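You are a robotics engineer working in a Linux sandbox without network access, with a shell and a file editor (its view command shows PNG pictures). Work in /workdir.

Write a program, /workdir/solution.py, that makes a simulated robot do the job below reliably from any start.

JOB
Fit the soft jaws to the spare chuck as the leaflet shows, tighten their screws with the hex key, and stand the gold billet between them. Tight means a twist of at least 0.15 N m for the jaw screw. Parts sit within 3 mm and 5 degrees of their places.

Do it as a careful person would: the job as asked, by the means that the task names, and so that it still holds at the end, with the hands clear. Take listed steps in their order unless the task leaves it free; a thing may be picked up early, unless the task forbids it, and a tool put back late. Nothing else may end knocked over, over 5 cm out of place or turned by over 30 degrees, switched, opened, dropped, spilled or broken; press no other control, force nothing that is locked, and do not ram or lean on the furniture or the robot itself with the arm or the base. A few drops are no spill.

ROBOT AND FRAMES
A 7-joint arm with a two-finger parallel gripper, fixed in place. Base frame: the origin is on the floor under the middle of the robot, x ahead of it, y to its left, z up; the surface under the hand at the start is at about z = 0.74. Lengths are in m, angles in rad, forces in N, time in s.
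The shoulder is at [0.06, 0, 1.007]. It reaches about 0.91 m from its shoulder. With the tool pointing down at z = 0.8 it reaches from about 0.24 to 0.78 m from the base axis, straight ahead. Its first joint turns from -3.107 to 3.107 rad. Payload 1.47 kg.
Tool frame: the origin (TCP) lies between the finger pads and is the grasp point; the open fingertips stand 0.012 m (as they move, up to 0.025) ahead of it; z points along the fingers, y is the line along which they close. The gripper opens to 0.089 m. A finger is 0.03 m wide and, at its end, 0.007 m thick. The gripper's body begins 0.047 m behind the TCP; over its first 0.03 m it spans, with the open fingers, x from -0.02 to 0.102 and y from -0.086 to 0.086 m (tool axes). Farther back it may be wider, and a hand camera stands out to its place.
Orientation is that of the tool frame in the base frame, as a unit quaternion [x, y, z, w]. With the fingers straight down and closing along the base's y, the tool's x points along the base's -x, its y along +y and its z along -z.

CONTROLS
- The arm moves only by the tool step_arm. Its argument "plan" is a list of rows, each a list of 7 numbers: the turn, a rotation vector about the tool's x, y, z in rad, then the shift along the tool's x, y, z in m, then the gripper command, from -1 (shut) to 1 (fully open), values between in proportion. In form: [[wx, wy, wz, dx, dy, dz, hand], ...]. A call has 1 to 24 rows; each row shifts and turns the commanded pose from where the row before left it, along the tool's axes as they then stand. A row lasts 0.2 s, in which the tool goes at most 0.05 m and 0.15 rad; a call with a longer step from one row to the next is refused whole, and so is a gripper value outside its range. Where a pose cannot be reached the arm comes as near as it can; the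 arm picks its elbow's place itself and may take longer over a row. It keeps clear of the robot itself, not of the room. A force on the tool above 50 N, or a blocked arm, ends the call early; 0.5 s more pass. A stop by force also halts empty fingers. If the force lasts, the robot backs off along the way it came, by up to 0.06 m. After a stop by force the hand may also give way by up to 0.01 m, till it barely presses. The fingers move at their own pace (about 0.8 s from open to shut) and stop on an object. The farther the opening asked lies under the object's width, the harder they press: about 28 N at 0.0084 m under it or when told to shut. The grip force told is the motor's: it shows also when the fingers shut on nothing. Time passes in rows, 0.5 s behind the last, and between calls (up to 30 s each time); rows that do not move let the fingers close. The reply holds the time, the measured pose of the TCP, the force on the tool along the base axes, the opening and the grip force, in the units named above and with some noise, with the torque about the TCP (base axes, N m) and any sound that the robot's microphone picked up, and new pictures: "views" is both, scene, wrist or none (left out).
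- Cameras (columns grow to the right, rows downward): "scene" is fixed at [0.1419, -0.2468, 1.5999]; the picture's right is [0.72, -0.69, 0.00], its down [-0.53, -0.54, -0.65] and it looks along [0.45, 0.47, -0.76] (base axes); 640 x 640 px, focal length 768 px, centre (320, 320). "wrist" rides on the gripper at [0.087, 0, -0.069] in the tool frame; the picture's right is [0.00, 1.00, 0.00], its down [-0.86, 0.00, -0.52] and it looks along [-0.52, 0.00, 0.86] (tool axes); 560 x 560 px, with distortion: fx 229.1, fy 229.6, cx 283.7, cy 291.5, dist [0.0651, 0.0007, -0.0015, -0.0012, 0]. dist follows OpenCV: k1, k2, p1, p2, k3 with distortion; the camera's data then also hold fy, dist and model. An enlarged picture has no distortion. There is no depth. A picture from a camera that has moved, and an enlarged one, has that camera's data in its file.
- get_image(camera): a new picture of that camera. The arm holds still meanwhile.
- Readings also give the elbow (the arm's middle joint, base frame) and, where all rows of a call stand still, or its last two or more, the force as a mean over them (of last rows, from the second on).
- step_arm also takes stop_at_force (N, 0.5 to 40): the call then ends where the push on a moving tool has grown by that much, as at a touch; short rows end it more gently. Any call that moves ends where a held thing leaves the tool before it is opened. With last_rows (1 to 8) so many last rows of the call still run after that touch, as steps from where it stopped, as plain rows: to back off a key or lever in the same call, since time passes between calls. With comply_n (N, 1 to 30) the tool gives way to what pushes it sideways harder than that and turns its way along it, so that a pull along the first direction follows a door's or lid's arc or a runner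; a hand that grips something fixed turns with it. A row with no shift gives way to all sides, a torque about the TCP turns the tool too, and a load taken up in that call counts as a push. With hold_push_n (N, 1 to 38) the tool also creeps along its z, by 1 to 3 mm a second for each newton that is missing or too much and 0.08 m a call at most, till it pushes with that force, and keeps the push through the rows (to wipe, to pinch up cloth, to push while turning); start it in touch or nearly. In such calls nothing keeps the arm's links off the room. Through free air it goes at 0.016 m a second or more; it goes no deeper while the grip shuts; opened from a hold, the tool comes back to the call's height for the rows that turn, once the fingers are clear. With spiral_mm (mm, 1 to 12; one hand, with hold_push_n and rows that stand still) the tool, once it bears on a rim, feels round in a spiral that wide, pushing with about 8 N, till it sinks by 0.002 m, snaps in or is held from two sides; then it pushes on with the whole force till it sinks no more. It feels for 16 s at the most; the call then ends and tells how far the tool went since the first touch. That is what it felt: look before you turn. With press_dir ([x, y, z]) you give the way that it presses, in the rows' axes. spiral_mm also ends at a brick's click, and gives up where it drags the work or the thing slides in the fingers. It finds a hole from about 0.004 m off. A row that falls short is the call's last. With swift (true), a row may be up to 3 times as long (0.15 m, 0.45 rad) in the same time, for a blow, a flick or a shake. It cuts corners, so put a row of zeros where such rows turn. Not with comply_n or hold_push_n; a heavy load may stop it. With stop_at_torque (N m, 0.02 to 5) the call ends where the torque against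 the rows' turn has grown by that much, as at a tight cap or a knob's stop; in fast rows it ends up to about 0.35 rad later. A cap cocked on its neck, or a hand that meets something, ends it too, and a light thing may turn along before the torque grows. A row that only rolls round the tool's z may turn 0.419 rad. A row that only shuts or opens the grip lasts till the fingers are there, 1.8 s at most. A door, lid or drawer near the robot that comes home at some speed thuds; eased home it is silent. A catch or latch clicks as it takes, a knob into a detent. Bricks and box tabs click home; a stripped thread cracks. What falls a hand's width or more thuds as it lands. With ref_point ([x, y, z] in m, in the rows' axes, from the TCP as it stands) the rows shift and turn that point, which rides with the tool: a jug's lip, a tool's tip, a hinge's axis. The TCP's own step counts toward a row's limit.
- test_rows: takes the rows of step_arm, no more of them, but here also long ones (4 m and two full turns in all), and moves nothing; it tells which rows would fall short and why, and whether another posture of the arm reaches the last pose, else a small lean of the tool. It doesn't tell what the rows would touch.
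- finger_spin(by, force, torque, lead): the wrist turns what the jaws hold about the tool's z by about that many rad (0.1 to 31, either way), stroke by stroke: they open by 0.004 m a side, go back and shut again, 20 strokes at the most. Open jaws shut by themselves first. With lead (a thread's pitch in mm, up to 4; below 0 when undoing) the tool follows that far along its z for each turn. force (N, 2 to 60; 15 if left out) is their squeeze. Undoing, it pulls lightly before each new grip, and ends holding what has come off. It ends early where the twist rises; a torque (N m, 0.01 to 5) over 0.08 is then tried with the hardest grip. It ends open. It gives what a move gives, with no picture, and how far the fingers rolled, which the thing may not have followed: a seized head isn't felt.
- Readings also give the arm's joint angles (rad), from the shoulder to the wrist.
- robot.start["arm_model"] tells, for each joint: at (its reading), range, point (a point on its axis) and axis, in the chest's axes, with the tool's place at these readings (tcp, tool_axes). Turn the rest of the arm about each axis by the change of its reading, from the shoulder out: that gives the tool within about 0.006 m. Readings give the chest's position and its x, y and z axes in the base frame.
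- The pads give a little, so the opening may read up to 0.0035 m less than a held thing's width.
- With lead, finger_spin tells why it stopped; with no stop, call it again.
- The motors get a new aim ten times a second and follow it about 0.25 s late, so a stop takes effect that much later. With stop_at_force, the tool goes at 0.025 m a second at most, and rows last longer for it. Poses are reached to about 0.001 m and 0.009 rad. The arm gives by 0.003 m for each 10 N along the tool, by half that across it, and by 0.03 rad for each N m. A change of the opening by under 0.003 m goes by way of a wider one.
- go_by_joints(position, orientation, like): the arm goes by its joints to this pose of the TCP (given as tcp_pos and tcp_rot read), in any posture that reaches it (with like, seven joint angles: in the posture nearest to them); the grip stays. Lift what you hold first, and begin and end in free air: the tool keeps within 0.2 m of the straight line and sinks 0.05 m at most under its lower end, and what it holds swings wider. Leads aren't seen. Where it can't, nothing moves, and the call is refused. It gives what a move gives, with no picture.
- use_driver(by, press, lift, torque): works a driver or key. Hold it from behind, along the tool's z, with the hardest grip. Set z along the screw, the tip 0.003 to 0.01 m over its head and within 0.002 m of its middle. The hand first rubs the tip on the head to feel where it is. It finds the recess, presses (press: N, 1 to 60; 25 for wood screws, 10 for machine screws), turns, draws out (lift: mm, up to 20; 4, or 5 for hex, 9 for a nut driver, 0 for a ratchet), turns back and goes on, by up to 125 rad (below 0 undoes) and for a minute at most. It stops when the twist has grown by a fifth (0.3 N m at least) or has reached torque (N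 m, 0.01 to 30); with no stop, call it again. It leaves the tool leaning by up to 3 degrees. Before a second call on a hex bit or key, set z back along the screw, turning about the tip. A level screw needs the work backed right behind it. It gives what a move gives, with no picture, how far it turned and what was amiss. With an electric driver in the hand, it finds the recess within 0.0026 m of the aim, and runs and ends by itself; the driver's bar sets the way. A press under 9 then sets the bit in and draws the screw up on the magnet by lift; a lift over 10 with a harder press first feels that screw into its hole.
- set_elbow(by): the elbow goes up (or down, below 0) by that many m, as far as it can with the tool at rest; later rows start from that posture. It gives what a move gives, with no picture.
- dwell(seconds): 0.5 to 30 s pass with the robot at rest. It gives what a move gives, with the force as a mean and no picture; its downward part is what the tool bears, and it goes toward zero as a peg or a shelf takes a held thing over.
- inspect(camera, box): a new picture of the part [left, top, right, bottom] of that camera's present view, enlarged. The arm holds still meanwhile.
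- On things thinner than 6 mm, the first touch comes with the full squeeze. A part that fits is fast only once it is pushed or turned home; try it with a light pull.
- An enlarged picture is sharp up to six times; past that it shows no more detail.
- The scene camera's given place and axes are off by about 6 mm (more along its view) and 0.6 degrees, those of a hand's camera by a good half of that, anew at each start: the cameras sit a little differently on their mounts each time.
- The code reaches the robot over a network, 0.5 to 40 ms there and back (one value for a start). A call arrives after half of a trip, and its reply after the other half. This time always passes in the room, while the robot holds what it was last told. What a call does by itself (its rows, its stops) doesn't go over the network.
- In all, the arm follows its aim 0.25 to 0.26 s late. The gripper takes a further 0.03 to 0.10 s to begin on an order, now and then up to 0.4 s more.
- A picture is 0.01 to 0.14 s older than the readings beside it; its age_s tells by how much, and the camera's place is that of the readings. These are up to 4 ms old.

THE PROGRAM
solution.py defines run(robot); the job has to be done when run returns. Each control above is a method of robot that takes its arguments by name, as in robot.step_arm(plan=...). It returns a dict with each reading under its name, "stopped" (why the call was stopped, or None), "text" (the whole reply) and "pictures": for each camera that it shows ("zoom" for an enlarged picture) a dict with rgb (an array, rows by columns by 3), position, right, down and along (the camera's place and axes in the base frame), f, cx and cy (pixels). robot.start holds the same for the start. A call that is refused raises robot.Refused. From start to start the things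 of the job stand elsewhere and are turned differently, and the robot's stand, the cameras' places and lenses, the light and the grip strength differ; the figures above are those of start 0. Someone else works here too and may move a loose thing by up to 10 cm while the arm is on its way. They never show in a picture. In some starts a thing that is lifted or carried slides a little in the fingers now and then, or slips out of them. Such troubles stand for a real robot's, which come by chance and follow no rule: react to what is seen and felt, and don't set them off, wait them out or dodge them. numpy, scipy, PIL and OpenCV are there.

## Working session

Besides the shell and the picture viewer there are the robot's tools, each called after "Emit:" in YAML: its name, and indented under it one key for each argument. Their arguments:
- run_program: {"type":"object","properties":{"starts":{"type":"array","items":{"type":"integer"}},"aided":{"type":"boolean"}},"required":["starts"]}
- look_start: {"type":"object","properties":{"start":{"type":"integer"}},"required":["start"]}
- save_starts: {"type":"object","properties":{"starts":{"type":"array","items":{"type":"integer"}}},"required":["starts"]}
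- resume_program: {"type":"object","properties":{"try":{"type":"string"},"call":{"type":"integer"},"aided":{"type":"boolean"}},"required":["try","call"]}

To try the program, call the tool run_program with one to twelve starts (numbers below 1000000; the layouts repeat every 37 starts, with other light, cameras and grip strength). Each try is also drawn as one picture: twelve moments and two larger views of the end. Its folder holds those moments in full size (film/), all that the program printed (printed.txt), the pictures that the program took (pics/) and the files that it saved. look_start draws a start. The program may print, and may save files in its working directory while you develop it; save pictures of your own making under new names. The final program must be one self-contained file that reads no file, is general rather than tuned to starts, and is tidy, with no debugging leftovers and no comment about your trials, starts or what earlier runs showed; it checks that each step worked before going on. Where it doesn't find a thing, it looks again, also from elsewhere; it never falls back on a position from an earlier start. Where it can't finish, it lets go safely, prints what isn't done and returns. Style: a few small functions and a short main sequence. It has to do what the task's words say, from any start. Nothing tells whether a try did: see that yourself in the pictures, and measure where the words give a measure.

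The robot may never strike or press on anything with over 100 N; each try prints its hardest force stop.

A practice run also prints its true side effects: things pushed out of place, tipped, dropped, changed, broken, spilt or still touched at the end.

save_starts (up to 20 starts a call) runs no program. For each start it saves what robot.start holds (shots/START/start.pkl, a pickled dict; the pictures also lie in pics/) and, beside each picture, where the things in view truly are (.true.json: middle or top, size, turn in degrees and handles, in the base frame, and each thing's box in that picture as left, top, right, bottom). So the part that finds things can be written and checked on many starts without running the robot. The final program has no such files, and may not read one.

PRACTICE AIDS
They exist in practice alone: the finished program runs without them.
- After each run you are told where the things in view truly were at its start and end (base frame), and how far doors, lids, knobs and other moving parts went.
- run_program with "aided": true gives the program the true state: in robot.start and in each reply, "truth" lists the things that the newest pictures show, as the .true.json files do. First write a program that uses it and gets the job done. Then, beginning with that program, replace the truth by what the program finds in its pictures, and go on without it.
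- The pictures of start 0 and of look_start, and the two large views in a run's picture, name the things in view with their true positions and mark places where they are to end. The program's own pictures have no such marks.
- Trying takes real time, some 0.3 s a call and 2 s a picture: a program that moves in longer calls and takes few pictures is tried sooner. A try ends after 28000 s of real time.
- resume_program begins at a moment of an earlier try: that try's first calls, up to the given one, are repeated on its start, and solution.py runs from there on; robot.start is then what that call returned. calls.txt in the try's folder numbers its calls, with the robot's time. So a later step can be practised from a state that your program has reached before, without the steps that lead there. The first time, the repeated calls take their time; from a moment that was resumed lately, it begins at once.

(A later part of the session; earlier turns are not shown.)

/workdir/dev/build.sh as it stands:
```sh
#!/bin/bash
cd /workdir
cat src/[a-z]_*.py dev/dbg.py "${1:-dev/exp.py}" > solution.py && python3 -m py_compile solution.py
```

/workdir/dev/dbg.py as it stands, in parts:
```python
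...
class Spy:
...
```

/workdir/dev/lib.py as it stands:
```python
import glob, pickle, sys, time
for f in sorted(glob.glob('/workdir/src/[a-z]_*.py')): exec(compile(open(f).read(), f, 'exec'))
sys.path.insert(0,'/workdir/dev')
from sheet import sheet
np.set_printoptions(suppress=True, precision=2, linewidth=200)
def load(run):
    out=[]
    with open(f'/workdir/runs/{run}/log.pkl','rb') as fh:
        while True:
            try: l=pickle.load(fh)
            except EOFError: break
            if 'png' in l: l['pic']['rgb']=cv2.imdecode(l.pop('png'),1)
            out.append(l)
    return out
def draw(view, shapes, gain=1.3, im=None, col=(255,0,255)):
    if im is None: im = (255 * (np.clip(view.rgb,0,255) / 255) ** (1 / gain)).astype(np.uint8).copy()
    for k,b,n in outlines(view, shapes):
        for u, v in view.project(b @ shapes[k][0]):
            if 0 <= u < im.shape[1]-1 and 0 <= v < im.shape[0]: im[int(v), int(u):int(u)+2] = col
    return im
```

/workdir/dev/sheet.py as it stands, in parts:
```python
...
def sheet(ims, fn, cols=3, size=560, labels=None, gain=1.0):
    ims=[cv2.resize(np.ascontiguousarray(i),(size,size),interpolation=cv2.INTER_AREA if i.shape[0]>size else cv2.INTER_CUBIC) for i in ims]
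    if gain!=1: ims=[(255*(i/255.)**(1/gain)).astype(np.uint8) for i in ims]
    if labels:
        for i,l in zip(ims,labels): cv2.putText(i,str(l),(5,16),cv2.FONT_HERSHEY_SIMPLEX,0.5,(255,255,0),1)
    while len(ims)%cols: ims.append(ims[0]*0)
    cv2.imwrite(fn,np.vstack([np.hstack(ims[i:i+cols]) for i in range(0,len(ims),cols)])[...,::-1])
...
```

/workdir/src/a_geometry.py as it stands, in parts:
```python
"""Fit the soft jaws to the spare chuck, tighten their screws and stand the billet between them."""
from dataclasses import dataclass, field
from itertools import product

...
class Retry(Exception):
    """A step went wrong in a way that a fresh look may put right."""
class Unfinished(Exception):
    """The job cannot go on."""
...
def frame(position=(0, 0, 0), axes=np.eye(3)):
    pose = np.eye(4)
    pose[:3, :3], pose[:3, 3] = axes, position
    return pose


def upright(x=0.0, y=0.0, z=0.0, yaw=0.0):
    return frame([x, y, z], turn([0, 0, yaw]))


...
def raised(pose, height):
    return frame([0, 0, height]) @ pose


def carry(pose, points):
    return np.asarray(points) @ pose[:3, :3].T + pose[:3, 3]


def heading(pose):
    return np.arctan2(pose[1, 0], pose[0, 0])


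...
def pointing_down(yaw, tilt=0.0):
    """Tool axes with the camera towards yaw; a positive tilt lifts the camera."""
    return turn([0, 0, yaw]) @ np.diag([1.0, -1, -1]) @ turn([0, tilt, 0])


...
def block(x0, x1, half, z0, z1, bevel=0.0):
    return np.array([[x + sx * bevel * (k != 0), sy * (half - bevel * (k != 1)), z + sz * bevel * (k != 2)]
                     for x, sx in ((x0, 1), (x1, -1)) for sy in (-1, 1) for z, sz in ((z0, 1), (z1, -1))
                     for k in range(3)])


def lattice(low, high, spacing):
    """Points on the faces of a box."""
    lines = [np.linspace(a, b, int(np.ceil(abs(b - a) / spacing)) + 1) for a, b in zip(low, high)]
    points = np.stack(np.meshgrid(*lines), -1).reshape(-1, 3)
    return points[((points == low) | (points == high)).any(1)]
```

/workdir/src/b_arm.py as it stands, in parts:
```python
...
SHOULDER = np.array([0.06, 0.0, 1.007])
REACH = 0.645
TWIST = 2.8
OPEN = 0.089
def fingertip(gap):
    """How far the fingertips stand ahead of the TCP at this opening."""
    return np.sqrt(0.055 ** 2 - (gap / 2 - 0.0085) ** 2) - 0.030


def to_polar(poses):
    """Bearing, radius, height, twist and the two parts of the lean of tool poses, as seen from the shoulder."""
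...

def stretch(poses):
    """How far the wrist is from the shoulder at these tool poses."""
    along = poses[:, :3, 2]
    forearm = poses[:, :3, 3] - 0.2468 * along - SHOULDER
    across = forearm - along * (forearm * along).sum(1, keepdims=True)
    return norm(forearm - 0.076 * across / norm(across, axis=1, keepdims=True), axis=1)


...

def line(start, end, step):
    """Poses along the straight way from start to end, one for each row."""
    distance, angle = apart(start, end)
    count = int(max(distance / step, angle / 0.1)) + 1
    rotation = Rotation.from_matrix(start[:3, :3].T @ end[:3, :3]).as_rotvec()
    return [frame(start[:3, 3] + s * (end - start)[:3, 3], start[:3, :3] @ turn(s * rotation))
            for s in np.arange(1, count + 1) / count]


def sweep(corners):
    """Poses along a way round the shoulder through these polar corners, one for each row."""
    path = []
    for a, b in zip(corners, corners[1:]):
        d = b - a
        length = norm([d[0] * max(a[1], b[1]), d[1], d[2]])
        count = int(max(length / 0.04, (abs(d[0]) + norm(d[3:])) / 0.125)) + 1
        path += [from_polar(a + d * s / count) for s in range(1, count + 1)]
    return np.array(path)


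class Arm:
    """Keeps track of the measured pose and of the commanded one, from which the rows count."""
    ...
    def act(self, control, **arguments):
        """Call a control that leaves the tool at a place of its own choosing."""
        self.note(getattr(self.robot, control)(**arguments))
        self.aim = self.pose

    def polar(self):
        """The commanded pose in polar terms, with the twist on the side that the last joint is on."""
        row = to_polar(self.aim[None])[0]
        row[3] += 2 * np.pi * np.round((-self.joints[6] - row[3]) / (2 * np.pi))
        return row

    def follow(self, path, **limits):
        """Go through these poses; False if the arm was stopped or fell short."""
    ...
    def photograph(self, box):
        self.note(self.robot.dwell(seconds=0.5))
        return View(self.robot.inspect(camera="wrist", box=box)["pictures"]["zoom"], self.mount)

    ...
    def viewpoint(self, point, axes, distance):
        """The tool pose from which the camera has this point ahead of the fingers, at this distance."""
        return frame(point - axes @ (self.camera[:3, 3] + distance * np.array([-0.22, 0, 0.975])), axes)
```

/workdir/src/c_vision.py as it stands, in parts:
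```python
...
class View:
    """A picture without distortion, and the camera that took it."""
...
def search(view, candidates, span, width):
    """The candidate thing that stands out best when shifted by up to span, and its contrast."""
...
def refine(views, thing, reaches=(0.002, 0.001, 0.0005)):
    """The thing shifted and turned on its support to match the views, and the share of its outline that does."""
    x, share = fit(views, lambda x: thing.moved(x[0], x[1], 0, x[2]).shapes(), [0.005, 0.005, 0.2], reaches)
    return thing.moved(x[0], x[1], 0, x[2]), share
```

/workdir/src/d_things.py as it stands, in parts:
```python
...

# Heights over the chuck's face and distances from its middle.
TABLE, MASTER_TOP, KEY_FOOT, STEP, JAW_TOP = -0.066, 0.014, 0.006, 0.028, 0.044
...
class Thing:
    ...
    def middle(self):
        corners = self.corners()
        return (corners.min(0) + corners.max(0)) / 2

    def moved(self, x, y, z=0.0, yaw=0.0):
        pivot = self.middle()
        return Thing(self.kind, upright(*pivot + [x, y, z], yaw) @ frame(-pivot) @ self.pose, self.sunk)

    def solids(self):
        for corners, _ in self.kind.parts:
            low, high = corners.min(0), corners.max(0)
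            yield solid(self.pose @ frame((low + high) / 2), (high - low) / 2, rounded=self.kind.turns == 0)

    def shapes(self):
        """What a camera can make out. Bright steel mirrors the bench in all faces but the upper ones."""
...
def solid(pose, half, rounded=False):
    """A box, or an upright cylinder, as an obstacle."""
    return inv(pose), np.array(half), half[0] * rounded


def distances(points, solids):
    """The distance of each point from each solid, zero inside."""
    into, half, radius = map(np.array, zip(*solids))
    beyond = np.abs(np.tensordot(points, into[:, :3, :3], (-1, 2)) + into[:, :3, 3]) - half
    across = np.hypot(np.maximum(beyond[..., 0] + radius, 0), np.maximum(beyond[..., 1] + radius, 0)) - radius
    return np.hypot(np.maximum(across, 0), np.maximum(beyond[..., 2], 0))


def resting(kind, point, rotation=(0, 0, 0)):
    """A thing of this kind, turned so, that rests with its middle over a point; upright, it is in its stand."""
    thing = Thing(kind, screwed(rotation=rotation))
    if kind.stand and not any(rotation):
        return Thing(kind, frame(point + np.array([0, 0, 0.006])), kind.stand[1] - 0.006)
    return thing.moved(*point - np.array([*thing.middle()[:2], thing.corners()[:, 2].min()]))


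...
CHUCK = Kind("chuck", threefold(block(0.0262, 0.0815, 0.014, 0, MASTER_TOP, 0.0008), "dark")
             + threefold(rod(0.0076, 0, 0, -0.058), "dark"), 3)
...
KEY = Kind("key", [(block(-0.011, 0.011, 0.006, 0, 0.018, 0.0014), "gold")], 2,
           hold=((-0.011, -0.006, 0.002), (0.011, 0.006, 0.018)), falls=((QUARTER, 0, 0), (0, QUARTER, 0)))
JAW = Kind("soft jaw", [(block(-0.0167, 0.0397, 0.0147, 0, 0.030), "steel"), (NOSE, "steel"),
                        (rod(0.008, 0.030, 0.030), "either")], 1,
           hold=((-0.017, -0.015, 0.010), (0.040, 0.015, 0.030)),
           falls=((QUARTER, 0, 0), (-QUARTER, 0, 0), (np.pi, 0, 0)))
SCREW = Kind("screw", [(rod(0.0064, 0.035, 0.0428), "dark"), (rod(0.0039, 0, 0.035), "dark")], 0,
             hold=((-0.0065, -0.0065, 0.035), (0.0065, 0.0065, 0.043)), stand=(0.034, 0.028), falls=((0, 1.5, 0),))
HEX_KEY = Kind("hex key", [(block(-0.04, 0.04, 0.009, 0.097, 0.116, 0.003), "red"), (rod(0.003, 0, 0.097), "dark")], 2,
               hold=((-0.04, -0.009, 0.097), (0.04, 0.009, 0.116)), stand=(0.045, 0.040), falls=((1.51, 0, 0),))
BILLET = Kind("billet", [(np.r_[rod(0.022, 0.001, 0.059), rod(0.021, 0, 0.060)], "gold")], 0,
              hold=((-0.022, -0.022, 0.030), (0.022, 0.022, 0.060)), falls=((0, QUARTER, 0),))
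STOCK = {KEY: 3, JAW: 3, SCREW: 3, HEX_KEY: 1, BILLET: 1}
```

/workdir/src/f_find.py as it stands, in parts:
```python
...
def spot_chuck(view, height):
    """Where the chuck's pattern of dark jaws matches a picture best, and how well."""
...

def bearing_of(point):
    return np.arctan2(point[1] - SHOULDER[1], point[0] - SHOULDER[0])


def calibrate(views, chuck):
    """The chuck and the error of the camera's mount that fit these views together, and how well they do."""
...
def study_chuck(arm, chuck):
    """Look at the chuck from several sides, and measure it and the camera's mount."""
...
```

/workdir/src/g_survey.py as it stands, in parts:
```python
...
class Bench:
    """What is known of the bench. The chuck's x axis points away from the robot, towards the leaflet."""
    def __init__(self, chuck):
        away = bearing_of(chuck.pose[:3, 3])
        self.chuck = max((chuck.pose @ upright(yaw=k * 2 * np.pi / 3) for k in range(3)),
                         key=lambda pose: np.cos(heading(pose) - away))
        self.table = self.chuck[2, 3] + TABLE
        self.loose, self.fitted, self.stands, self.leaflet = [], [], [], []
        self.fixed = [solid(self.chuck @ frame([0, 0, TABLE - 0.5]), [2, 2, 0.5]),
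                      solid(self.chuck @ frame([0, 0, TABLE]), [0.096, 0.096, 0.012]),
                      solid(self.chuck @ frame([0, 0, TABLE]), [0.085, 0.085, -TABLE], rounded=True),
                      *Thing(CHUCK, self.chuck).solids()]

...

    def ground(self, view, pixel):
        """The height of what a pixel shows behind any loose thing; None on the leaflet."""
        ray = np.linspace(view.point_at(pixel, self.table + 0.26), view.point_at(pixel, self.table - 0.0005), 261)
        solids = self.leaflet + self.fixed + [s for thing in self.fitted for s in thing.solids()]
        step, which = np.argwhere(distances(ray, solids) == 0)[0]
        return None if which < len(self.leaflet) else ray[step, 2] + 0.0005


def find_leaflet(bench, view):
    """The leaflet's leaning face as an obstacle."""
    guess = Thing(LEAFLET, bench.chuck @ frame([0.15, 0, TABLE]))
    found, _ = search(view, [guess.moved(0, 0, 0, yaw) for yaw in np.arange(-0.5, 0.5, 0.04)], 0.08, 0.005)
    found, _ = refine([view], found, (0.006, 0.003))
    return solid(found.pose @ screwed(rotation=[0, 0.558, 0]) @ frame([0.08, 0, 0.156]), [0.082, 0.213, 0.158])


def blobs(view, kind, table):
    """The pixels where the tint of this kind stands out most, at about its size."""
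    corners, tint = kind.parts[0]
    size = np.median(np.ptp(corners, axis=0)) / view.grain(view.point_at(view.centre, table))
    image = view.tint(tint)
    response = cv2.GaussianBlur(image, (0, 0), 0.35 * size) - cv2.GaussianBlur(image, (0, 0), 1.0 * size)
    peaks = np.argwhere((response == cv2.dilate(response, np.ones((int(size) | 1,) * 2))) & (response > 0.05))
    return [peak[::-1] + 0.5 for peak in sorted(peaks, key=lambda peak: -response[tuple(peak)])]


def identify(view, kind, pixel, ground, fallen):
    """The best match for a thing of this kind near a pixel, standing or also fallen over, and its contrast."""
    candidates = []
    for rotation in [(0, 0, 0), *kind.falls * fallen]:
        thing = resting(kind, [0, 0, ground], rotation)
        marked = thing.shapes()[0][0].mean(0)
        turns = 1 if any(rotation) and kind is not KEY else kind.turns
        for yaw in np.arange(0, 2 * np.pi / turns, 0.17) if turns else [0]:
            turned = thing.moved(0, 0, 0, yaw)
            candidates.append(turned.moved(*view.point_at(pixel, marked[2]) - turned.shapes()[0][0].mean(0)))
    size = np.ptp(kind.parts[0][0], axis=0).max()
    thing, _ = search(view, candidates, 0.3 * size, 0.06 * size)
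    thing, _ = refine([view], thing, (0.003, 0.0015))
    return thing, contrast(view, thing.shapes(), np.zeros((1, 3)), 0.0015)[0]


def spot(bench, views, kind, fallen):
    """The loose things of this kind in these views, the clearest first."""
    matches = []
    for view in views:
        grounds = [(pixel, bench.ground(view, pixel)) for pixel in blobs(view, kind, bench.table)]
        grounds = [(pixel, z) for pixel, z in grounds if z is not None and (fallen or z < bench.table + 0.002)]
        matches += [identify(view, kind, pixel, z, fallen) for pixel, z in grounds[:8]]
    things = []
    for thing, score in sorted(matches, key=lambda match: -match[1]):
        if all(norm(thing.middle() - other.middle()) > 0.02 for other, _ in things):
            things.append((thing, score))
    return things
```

View /workdir/tmp/a.png

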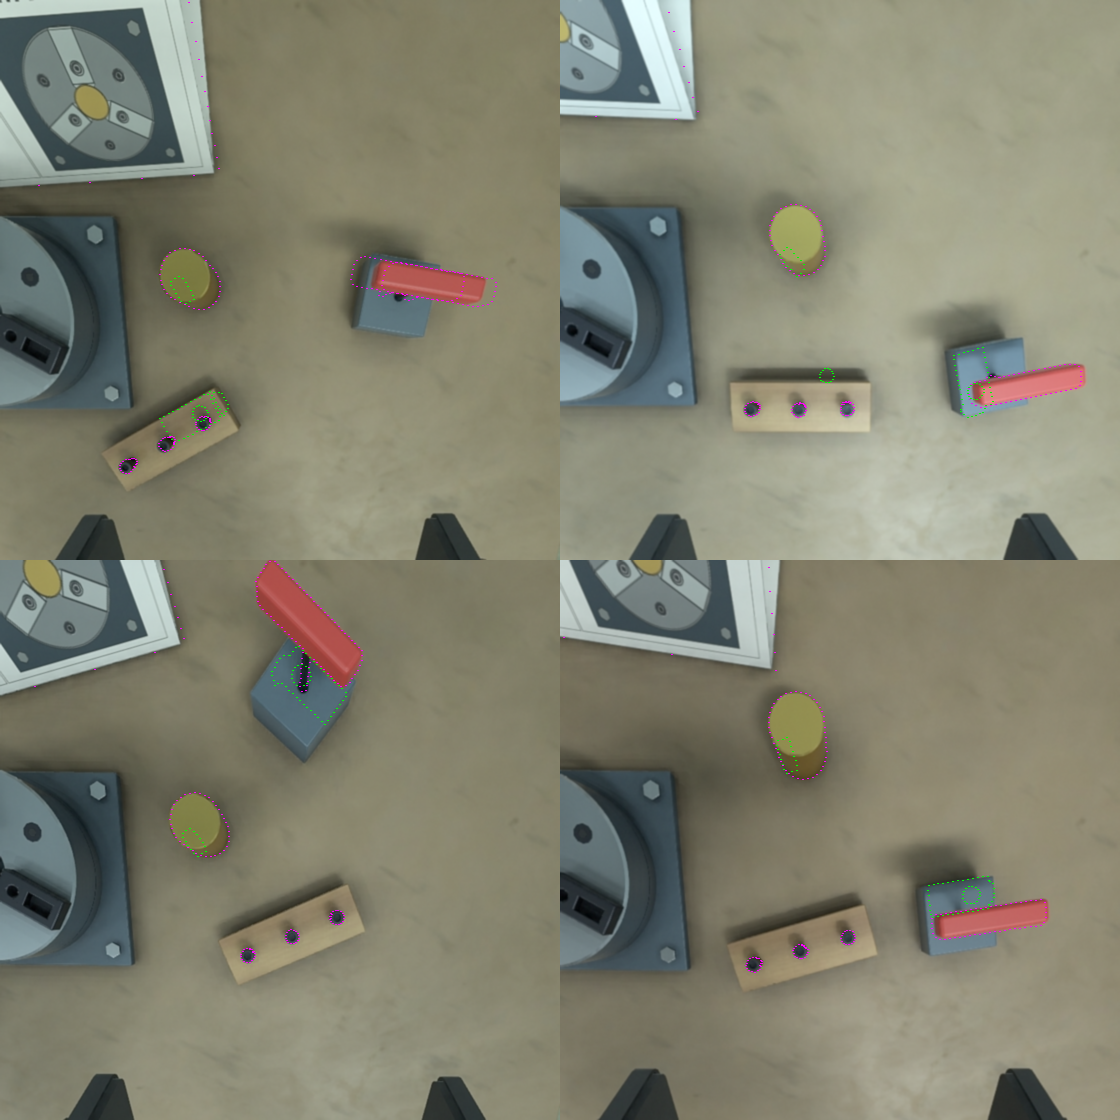

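```bash
cd /workdir/src && python3 - <<'E'
s=open('b_arm.py').read()
i=s.index('def stretch'); j=s.index('def line')
s=s[:i]+'''def wrists(poses):
    """Where the arm's wrist is at these tool poses."""
    along = poses[:, :3, 2]
    flange = poses[:, :3, 3] - 0.2468 * along
    across = flange - SHOULDER - along * ((flange - SHOULDER) * along).sum(1, keepdims=True)
    return flange - 0.076 * across / norm(across, axis=1, keepdims=True)


def reachable(poses):
    _, radius, _, twist, roll, _ = to_polar(poses).T
    return (norm(wrists(poses) - SHOULDER, axis=1) < REACH) & (np.abs(twist) < TWIST - np.abs(roll) / 2) & (radius > 0.27)


def bearing_of(point):
    return np.arctan2(point[1] - SHOULDER[1], point[0] - SHOULDER[0])


def hand_shape(gap, shut):
    """Points on the hand as it closes from gap to shut, and how far each is to stay from other things."""
    y, tip = gap / 2, fingertip(shut)
    finger = np.r_[lattice((-0.015, y, tip - 0.012), (0.015, y + 0.007, tip), 0.0076),
                   lattice((-0.015, y, tip - 0.030), (0.015, y + 0.013, tip - 0.020), 0.015),
                   lattice((-0.018, y + 0.008, tip - 0.050), (0.018, y + 0.025, tip - 0.038), 0.018)]
    body = np.r_[lattice((-0.02, -y - 0.042, -0.077), (0.02, y + 0.042, -0.047), 0.03),
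                 lattice((0.065, -0.025, -0.105), (0.108, 0.025, -0.047), 0.025),
                 lattice((-0.04, -0.065, -0.15), (0.04, 0.065, -0.08), 0.04),
                 lattice((-0.068, -0.03, -0.15), (-0.06, 0.03, -0.095), 0.03),
                 lattice((-0.045, -0.045, -0.29), (0.045, 0.045, -0.19), 0.05)]
    return np.r_[finger, finger * [1, -1, 1], body], np.r_[np.full(2 * len(finger), 0.0019), np.full(len(body), 0.005)]


'''+s[j:]
open('b_arm.py','w').write(s)
s=open('f_find.py').read()
s=s.replace('''def bearing_of(point):
    return np.arctan2(point[1] - SHOULDER[1], point[0] - SHOULDER[0])


''','')
s+='''def tidy_posture(arm, bearing):
    """Draw the hand in, high over the bench, and bring the arm into its plain elbow-up posture."""
    now = arm.polar()
    arm.follow(sweep([now, np.array([now[0], 0.42, 1.1, now[3], 0, 0]), np.array([bearing, 0.42, 1.1, 0, 0, 0])]))
    if abs(arm.joints[2]) > 0.5:
        with suppress(arm.robot.Refused):
            arm.act("go_by_joints", position=arm.reply["tcp_pos"], orientation=arm.reply["tcp_rot"],
                    like=[float(bearing), -0.2, 0, 1.8, 0, 1.4, 0])


def find_chuck(arm):
    """The chuck, measured closely. If the arm hides it from the scene camera, the arm moves aside."""
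    picture = arm.robot.start["pictures"]["scene"]
    for aside in (1.0, -1.0, 0.0, -2.0, None):
        score, pose = spot_chuck(View(picture), NOMINAL_FACE + 0.006)
        if score > 0.65:
            tidy_posture(arm, bearing_of(pose[:3, 3]))
            chuck, share = study_chuck(arm, Thing(CHUCK, raised(pose, -0.006)))
            if share > 0.55:
                return chuck
        if aside is None:
            raise Unfinished("the chuck was not found")
        tidy_posture(arm, aside)
        picture = arm.robot.get_image(camera="scene")["pictures"]["scene"]


'''
open('f_find.py','w').write(s)
s=open('a_geometry.py').read()
s=s.replace('from dataclasses import dataclass, field\n','from contextlib import suppress\nfrom dataclasses import dataclass\n')
open('a_geometry.py','w').write(s)
s=open('d_things.py').read()
s=s.replace('# Heights over','NOMINAL_FACE = 0.806\n# Heights over')
s=s.replace('hold=((-0.04, -0.009, 0.097), (0.04, 0.009, 0.116))','hold=((-0.04, -0.009, 0.078), (0.04, 0.009, 0.116))')
s=s.replace('STOCK = {KEY: 3, JAW: 3, SCREW: 3, HEX_KEY: 1, BILLET: 1}','STOCK = {HEX_KEY: 1, BILLET: 1, JAW: 3, KEY: 3, SCREW: 3}')
s=s.replace('''    def solids(self):
''','''    def stands(self):
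        """The stand that it is kept in, as an obstacle."""
        if not (self.sunk and self.kind.stand):
            return []
        radius, height = self.kind.stand
        return [solid(raised(self.pose, self.sunk - height), [radius, radius, height], rounded=True)]

    def solids(self):
''')
open('d_things.py','w').write(s)
s=open('g_survey.py').read()
s=s.replace('''    def ground(self''','''    def clearance(self, poses, points, margins, but=None):
        """For each tool pose, how much room these points of the hand, and the wrist, have to spare."""
        solids = self.solids(but)
        placed = np.einsum("nij,pj->npi", poses[:, :3, :3], points) + poses[:, None, :3, 3]
        return np.minimum((distances(placed, solids).min(2) - margins).min(1), distances(wrists(poses), solids).min(1) - 0.06)

    def ground(self''')
s=s.replace('''def find_leaflet(bench, view):''','''def find_leaflet(bench, views):''')
s=s.replace('''search(view, [guess.moved(0, 0, 0, yaw) for yaw in np.arange(-0.5, 0.5, 0.04)], 0.08, 0.005)
    found, _ = refine([view], found, (0.006, 0.003))''','''search(views[1], [guess.moved(0, 0, 0, yaw) for yaw in np.arange(-0.5, 0.5, 0.04)], 0.17, 0.006)
    found, _ = refine(views, found, (0.008, 0.003))''')
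s=s.replace("size = np.median(np.ptp(corners, axis=0)) / view","size = np.sqrt(np.prod(np.sort(np.ptp(corners, axis=0))[1:])) / view")
s=s.replace("search(view, candidates, 0.3 * size, 0.06 * size)","search(view, candidates, 0.36 * size, 0.06 * size)")
i=s.index('def spot(')
s=s[:i]+'''def spot(bench, views, kind, fallen):
    """The loose things of this kind in these views that lie clear of all things found so far, the clearest first."""
    matches = []
    for view in views:
        grounds = [(pixel, bench.ground(view, pixel)) for pixel in blobs(view, kind, bench.table)]
        grounds = [(pixel, z) for pixel, z in grounds if z is not None and (fallen or z < bench.table + 0.002)]
        matches += [identify(view, kind, pixel, z, fallen) for pixel, z in grounds[:8]]
    things = []
    for thing, score in sorted(matches, key=lambda match: -match[1]):
        taken = [s for other in bench.loose + things for s in other.solids()]
        taken += [s for other in bench.loose for s in other.stands()]
        if score > (0.85 if kind is SCREW else 0.65) and (not taken or distances(thing.middle(), taken).min() > 0.007):
            things.append(thing)
    return things


def overview(arm, bench, x, y):
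    """A picture from high over this place of the bench."""
    goal = arm.viewpoint(carry(bench.chuck, [x, y, TABLE]), pointing_down(heading(bench.chuck), 0.35), 0.42)
    travel(arm, bench, goal)
    return arm.photograph([114, 5, 454, 345])


def survey(arm, bench, wanted):
    """Find all loose things anew; where one of the wanted kind is missing, look further and for fallen ones too."""
    views = [overview(arm, bench, 0, y) for y in (0.24, 0, -0.26)]
    bench.leaflet = [find_leaflet(bench, views)]
    for further in ([], [(-0.15, -0.4), (-0.15, 0), (-0.15, 0.4)]):
        views += [overview(arm, bench, x, y) for x, y in further]
        bench.loose = []
        for kind, count in STOCK.items():
            count -= sum(thing.kind is kind for thing in bench.fitted)
            if count:
                bench.loose += spot(bench, views, kind, kind in bench.handled or bool(further))[:count]
        if sum(thing.kind is wanted for thing in bench.loose + bench.fitted) == STOCK[wanted]:
            break
    bench.stands = [s for thing in bench.loose for s in thing.stands()]


'''
s=s.replace("self.loose, self.fitted, self.stands, self.leaflet = [], [], [], []","self.loose, self.fitted, self.stands, self.leaflet, self.handled = [], [], [], [], set()")
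open('g_survey.py','w').write(s)
E
cat > h_plan.py <<'E'
# ---------------------------------------------------------------- planning

HOVER = 0.048
SPARE = 0.010


@dataclass
class Plan:
    thing: Thing
    grasp: np.ndarray         # the tool in the thing's frame
    width: float
    goal: Thing


def route(arm, bench, goal, load=None):
    """The lowest way to a tool pose that is within reach and keeps the hand and its load clear."""
    points, margins = hand_shape(arm.gap, arm.gap)
    if load:
        cargo = carry(load.pose, np.vstack([lattice(c.min(0), c.max(0), 0.012) for c, _ in load.kind.parts]))
        points, margins = np.r_[points, cargo], np.r_[margins, np.zeros(len(cargo))]
    start, end = arm.polar(), to_polar(goal[None])[0]
    needed = min(0.015, bench.clearance(np.array([arm.aim, goal]), points, margins).min() - 0.001)
    ways = [[start, end]]
    for rise, radius in product((0, 0.03, 0.06, 0.1, 0.15), (1, 0.62, 0.5)):
        z = min(max(start[2], end[2]) + rise, 1.15)
        ways.append([start, *[np.r_[p[0], min(p[1], radius), z, p[3:]] for p in (start, end)], end])
    for way in ways:
        path = sweep(way)
        if norm(wrists(path) - SHOULDER, axis=1).max() < REACH + 0.003:
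            if bench.clearance(sweep(way, 0.3), points, margins).min() >= needed:
                return path
    raise Retry("no clear way")


def travel(arm, bench, goal, load=None):
    if not arm.follow(route(arm, bench, goal, load)):
        raise Retry(arm.reply["stopped"] or "the arm fell short")


def grasps(kind, axes):
    """Grasps with these tool axes at many depths: the tool poses, the width held and how much the pads cover."""
    low, high = np.array(kind.hold)
    spots = np.stack(np.meshgrid(*np.linspace(low, high, 17).T), -1).reshape(-1, 3)
    spots = (spots - (low + high) / 2) @ axes
    width = np.ptp(spots[:, 1]) if kind.turns else high[0] - low[0]
    options = list(product(np.linspace(-1, 1, 17) * spots[:, 2].max(), (0, -0.008, 0.008)))
    poses = [frame((low + high) / 2, axes) @ frame([side, 0, depth - fingertip(width)]) for depth, side in options]
    cover = [np.mean((np.abs(spots[:, 0] - side) <= 0.015) & (spots[:, 2] <= depth + 1e-6) & (spots[:, 2] > depth - 0.04))
             * (1 - 15 * abs(side)) for depth, side in options]
    return np.array(poses), width, np.array(cover) * min(1, 1 / max(cover))


def strain(pose):
    """How awkward a tool pose is."""
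    _, _, _, twist, *lean = to_polar(pose[None])[0]
    return 1.5 * norm(lean) + 0.02 * twist ** 2 if norm(lean) < 1.1 and abs(twist) < TWIST else np.inf


def choose(bench, things, goals, tilts):
    """The easiest way to take one of the things to one of the goals with a single grasp, or None."""
    def usable(poses, width, but=None):
        good = reachable(poses) & reachable(frame([0, 0, HOVER]) @ poses)
        if good.any():
            good[good] = bench.clearance(poses[good], *hand_shape(min(width + SPARE, OPEN), width), but) > 0
        return good

    kind, options, best, least = things[0].kind, [], None, np.inf
    for thing, yaw, tilt in product(things, np.arange(0, 6.28, np.pi / (2 if kind.turns else 6)), tilts):
        axes = pointing_down(yaw, tilt)
        anchor = frame(np.mean(kind.hold, 0), axes)
        cost = strain(thing.pose @ anchor) + (0.8 * abs(np.sin(yaw)) if kind.turns else 0)
        if cost < np.inf:
            options.append((cost, thing, axes, anchor))
    for cost, thing, axes, anchor in sorted(options, key=lambda option: option[0]):
        if cost > least:
            break
        poses, width, cover = grasps(kind, axes)
        cover = cover * usable(thing.pose @ poses, width)
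        if cover.max() < 0.15:
            continue
        for extra, goal in sorted(((strain(goal.pose @ anchor), goal) for goal in goals), key=lambda pair: pair[0]):
            if cost + extra - np.log(cover.max()) >= least:
                break
            both = cover * usable(goal.pose @ poses, width, thing)
            if both.max() >= 0.15 and cost + extra - np.log(both.max()) < least:
                best, least = Plan(thing, poses[both.argmax()], width, goal), cost + extra - np.log(both.max())
    return best


def free_spot(bench, thing):
    """A place on the table near a thing, within easy reach and with room all round."""
    spots = carry(bench.chuck, [[x, y, TABLE] for x in np.arange(-0.2, 0.1, 0.02) for y in np.arange(-0.4, 0.41, 0.02)])
    room = distances(spots + [0, 0, 0.006], bench.solids(thing)[1:]).min(1)
    radius = norm((spots - SHOULDER)[:, :2], axis=1)
    return spots[np.argmax(10 * np.minimum(room, 0.09) - 5 * np.maximum(np.abs(radius - 0.54) - 0.08, 0)
                           - norm(spots - thing.middle(), axis=1))]


def variants(thing):
    """The poses in which a thing looks the same."""
    turns = thing.kind.turns or 12
    return [Thing(thing.kind, thing.pose @ upright(yaw=k * 2 * np.pi / turns), thing.sunk) for k in range(turns)]


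def plan_move(bench, things, places):
    """A way to one of the places, or else to a free spot from where it can be taken anew."""
    goals = [goal for place in places for goal in variants(place)]
    standing = [thing for thing in things if thing.pose[2, 2] > 0.9]
    plan = standing and choose(bench, standing, goals, np.radians([0, -10, 10, -20, 20]))
    if plan:
        return plan, True
    thing = min(things, key=lambda thing: norm(thing.middle() - SHOULDER))
    rest = resting(thing.kind, free_spot(bench, thing))
    spots = [rest.moved(0, 0, 0, yaw) for yaw in bearing_of(rest.middle()) + np.radians([45, -45, 135, -135, 75, -75, 105, -105])]
    plan = choose(bench, [thing], spots, np.radians(np.arange(-180, 180, 5)))
    if plan:
        return plan, False
    raise Retry(f"no way to take the {thing.kind.name}")


E
python3 - <<'E'
s=open('/workdir/src/b_arm.py').read()
s=s.replace('''def sweep(corners):''','''def sweep(corners, pace=1.0):''').replace("(abs(d[0]) + norm(d[3:])) / 0.125)) + 1","(abs(d[0]) + norm(d[3:])) / 0.125) / pace) + 1")
open('/workdir/src/b_arm.py','w').write(s)
E
cat > ../dev/exp.py <<'E'
def run(robot):
    robot = Spy(robot); arm = Arm(robot)
    chuck = find_chuck(arm); bench = Bench(chuck)
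    survey(arm, bench, KEY)
    print([t.kind.name[0] for t in bench.loose] if len(bench.loose) != 11 else 'all', np.round(arm.joints, 1), arm.reply['t'])
    pickle.dump((arm.mount, bench.chuck), open('cal2.pkl', 'wb'))
E
../dev/build.sh; cd ../dev; cat > tsurvey.py <<'E'
from lib import *
NAMES={'brass drive key':KEY,'soft jaw':JAW,'jaw screw':SCREW,'red-handled hex key':HEX_KEY,'anodized setting billet':BILLET}
fallen=int(sys.argv[1]); ims=[]
for r in sys.argv[2:]:
    L=load(r); M,F=pickle.load(open(f'../runs/{r}/cal2.pkl','rb'))
    t=time.time()
    views=[View(l['pic'],M) for l in L[6:9]]
    truth={(t['name'],tuple(t['centre'])):t for l in L for t in l['truth']}.values()
    b=Bench(Thing(CHUCK,F)); b.leaflet=[find_leaflet(b,views)]
    P=inv(b.chuck)@inv(b.leaflet[0][0])@frame([-0.08,0,-0.156])
    line_=f'{r} leaf {(P[:2,3]*1000).round()} {np.degrees(np.arctan2(-P[0,1],P[1,1])):.0f} '
    pics=[draw(v,[(carry(b.chuck@P,block(0,0,0.21,0,0.31)),'pale')]) for v in views]
    for kind,n in STOCK.items():
        f=spot(b,views,kind,fallen); T=[t for t in truth if NAMES.get(t['name']) is kind]; line_+=f'| {kind.name[:3]} '
        b.loose+=f[:n]; worst=0
        for th in f:
            t_=min(T,key=lambda t:norm(th.middle()-t['centre'])); d=norm(th.middle()-t_['centre'])*1000
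            dy=(np.degrees(heading(th.pose))-t_['yaw']+180/kind.turns)%(360/kind.turns)-180/kind.turns if kind.turns else 0
            if d>4 or abs(dy)>7 or th.pose[2,2]<0.9: line_+=f'({d:.1f},{dy:.0f}{"F" if th.pose[2,2]<0.9 else ""}) '
            for v,im in zip(views,pics): draw(v,th.shapes(),im=im,col=(255,0,255) if d<20 else (0,255,0))
        if len(f)!=n: line_+=f'N={len(f)} '
    b.stands=[s for th in b.loose for s in th.stands()]
    names={k:k.name for k in STOCK}
    pickle.dump((F,b.leaflet,[(th.kind.name,th.pose,th.sunk) for th in b.loose]),open(f'../tmp/layout{int(r.split("start")[1])%37}.pkl','wb'))
    h=b.loose[0]; hb=bearing_of(h.middle())
    print(line_,f'hex r {norm((h.middle()-SHOULDER)[:2]):.3f} rel {(np.degrees(heading(h.pose)-hb)+90)%180-90:.0f} {time.time()-t:.0f}s',flush=True); ims+=pics
sheet(ims[:12],'../tmp/a.png',3,560)
E
```

```text
(no output)
```

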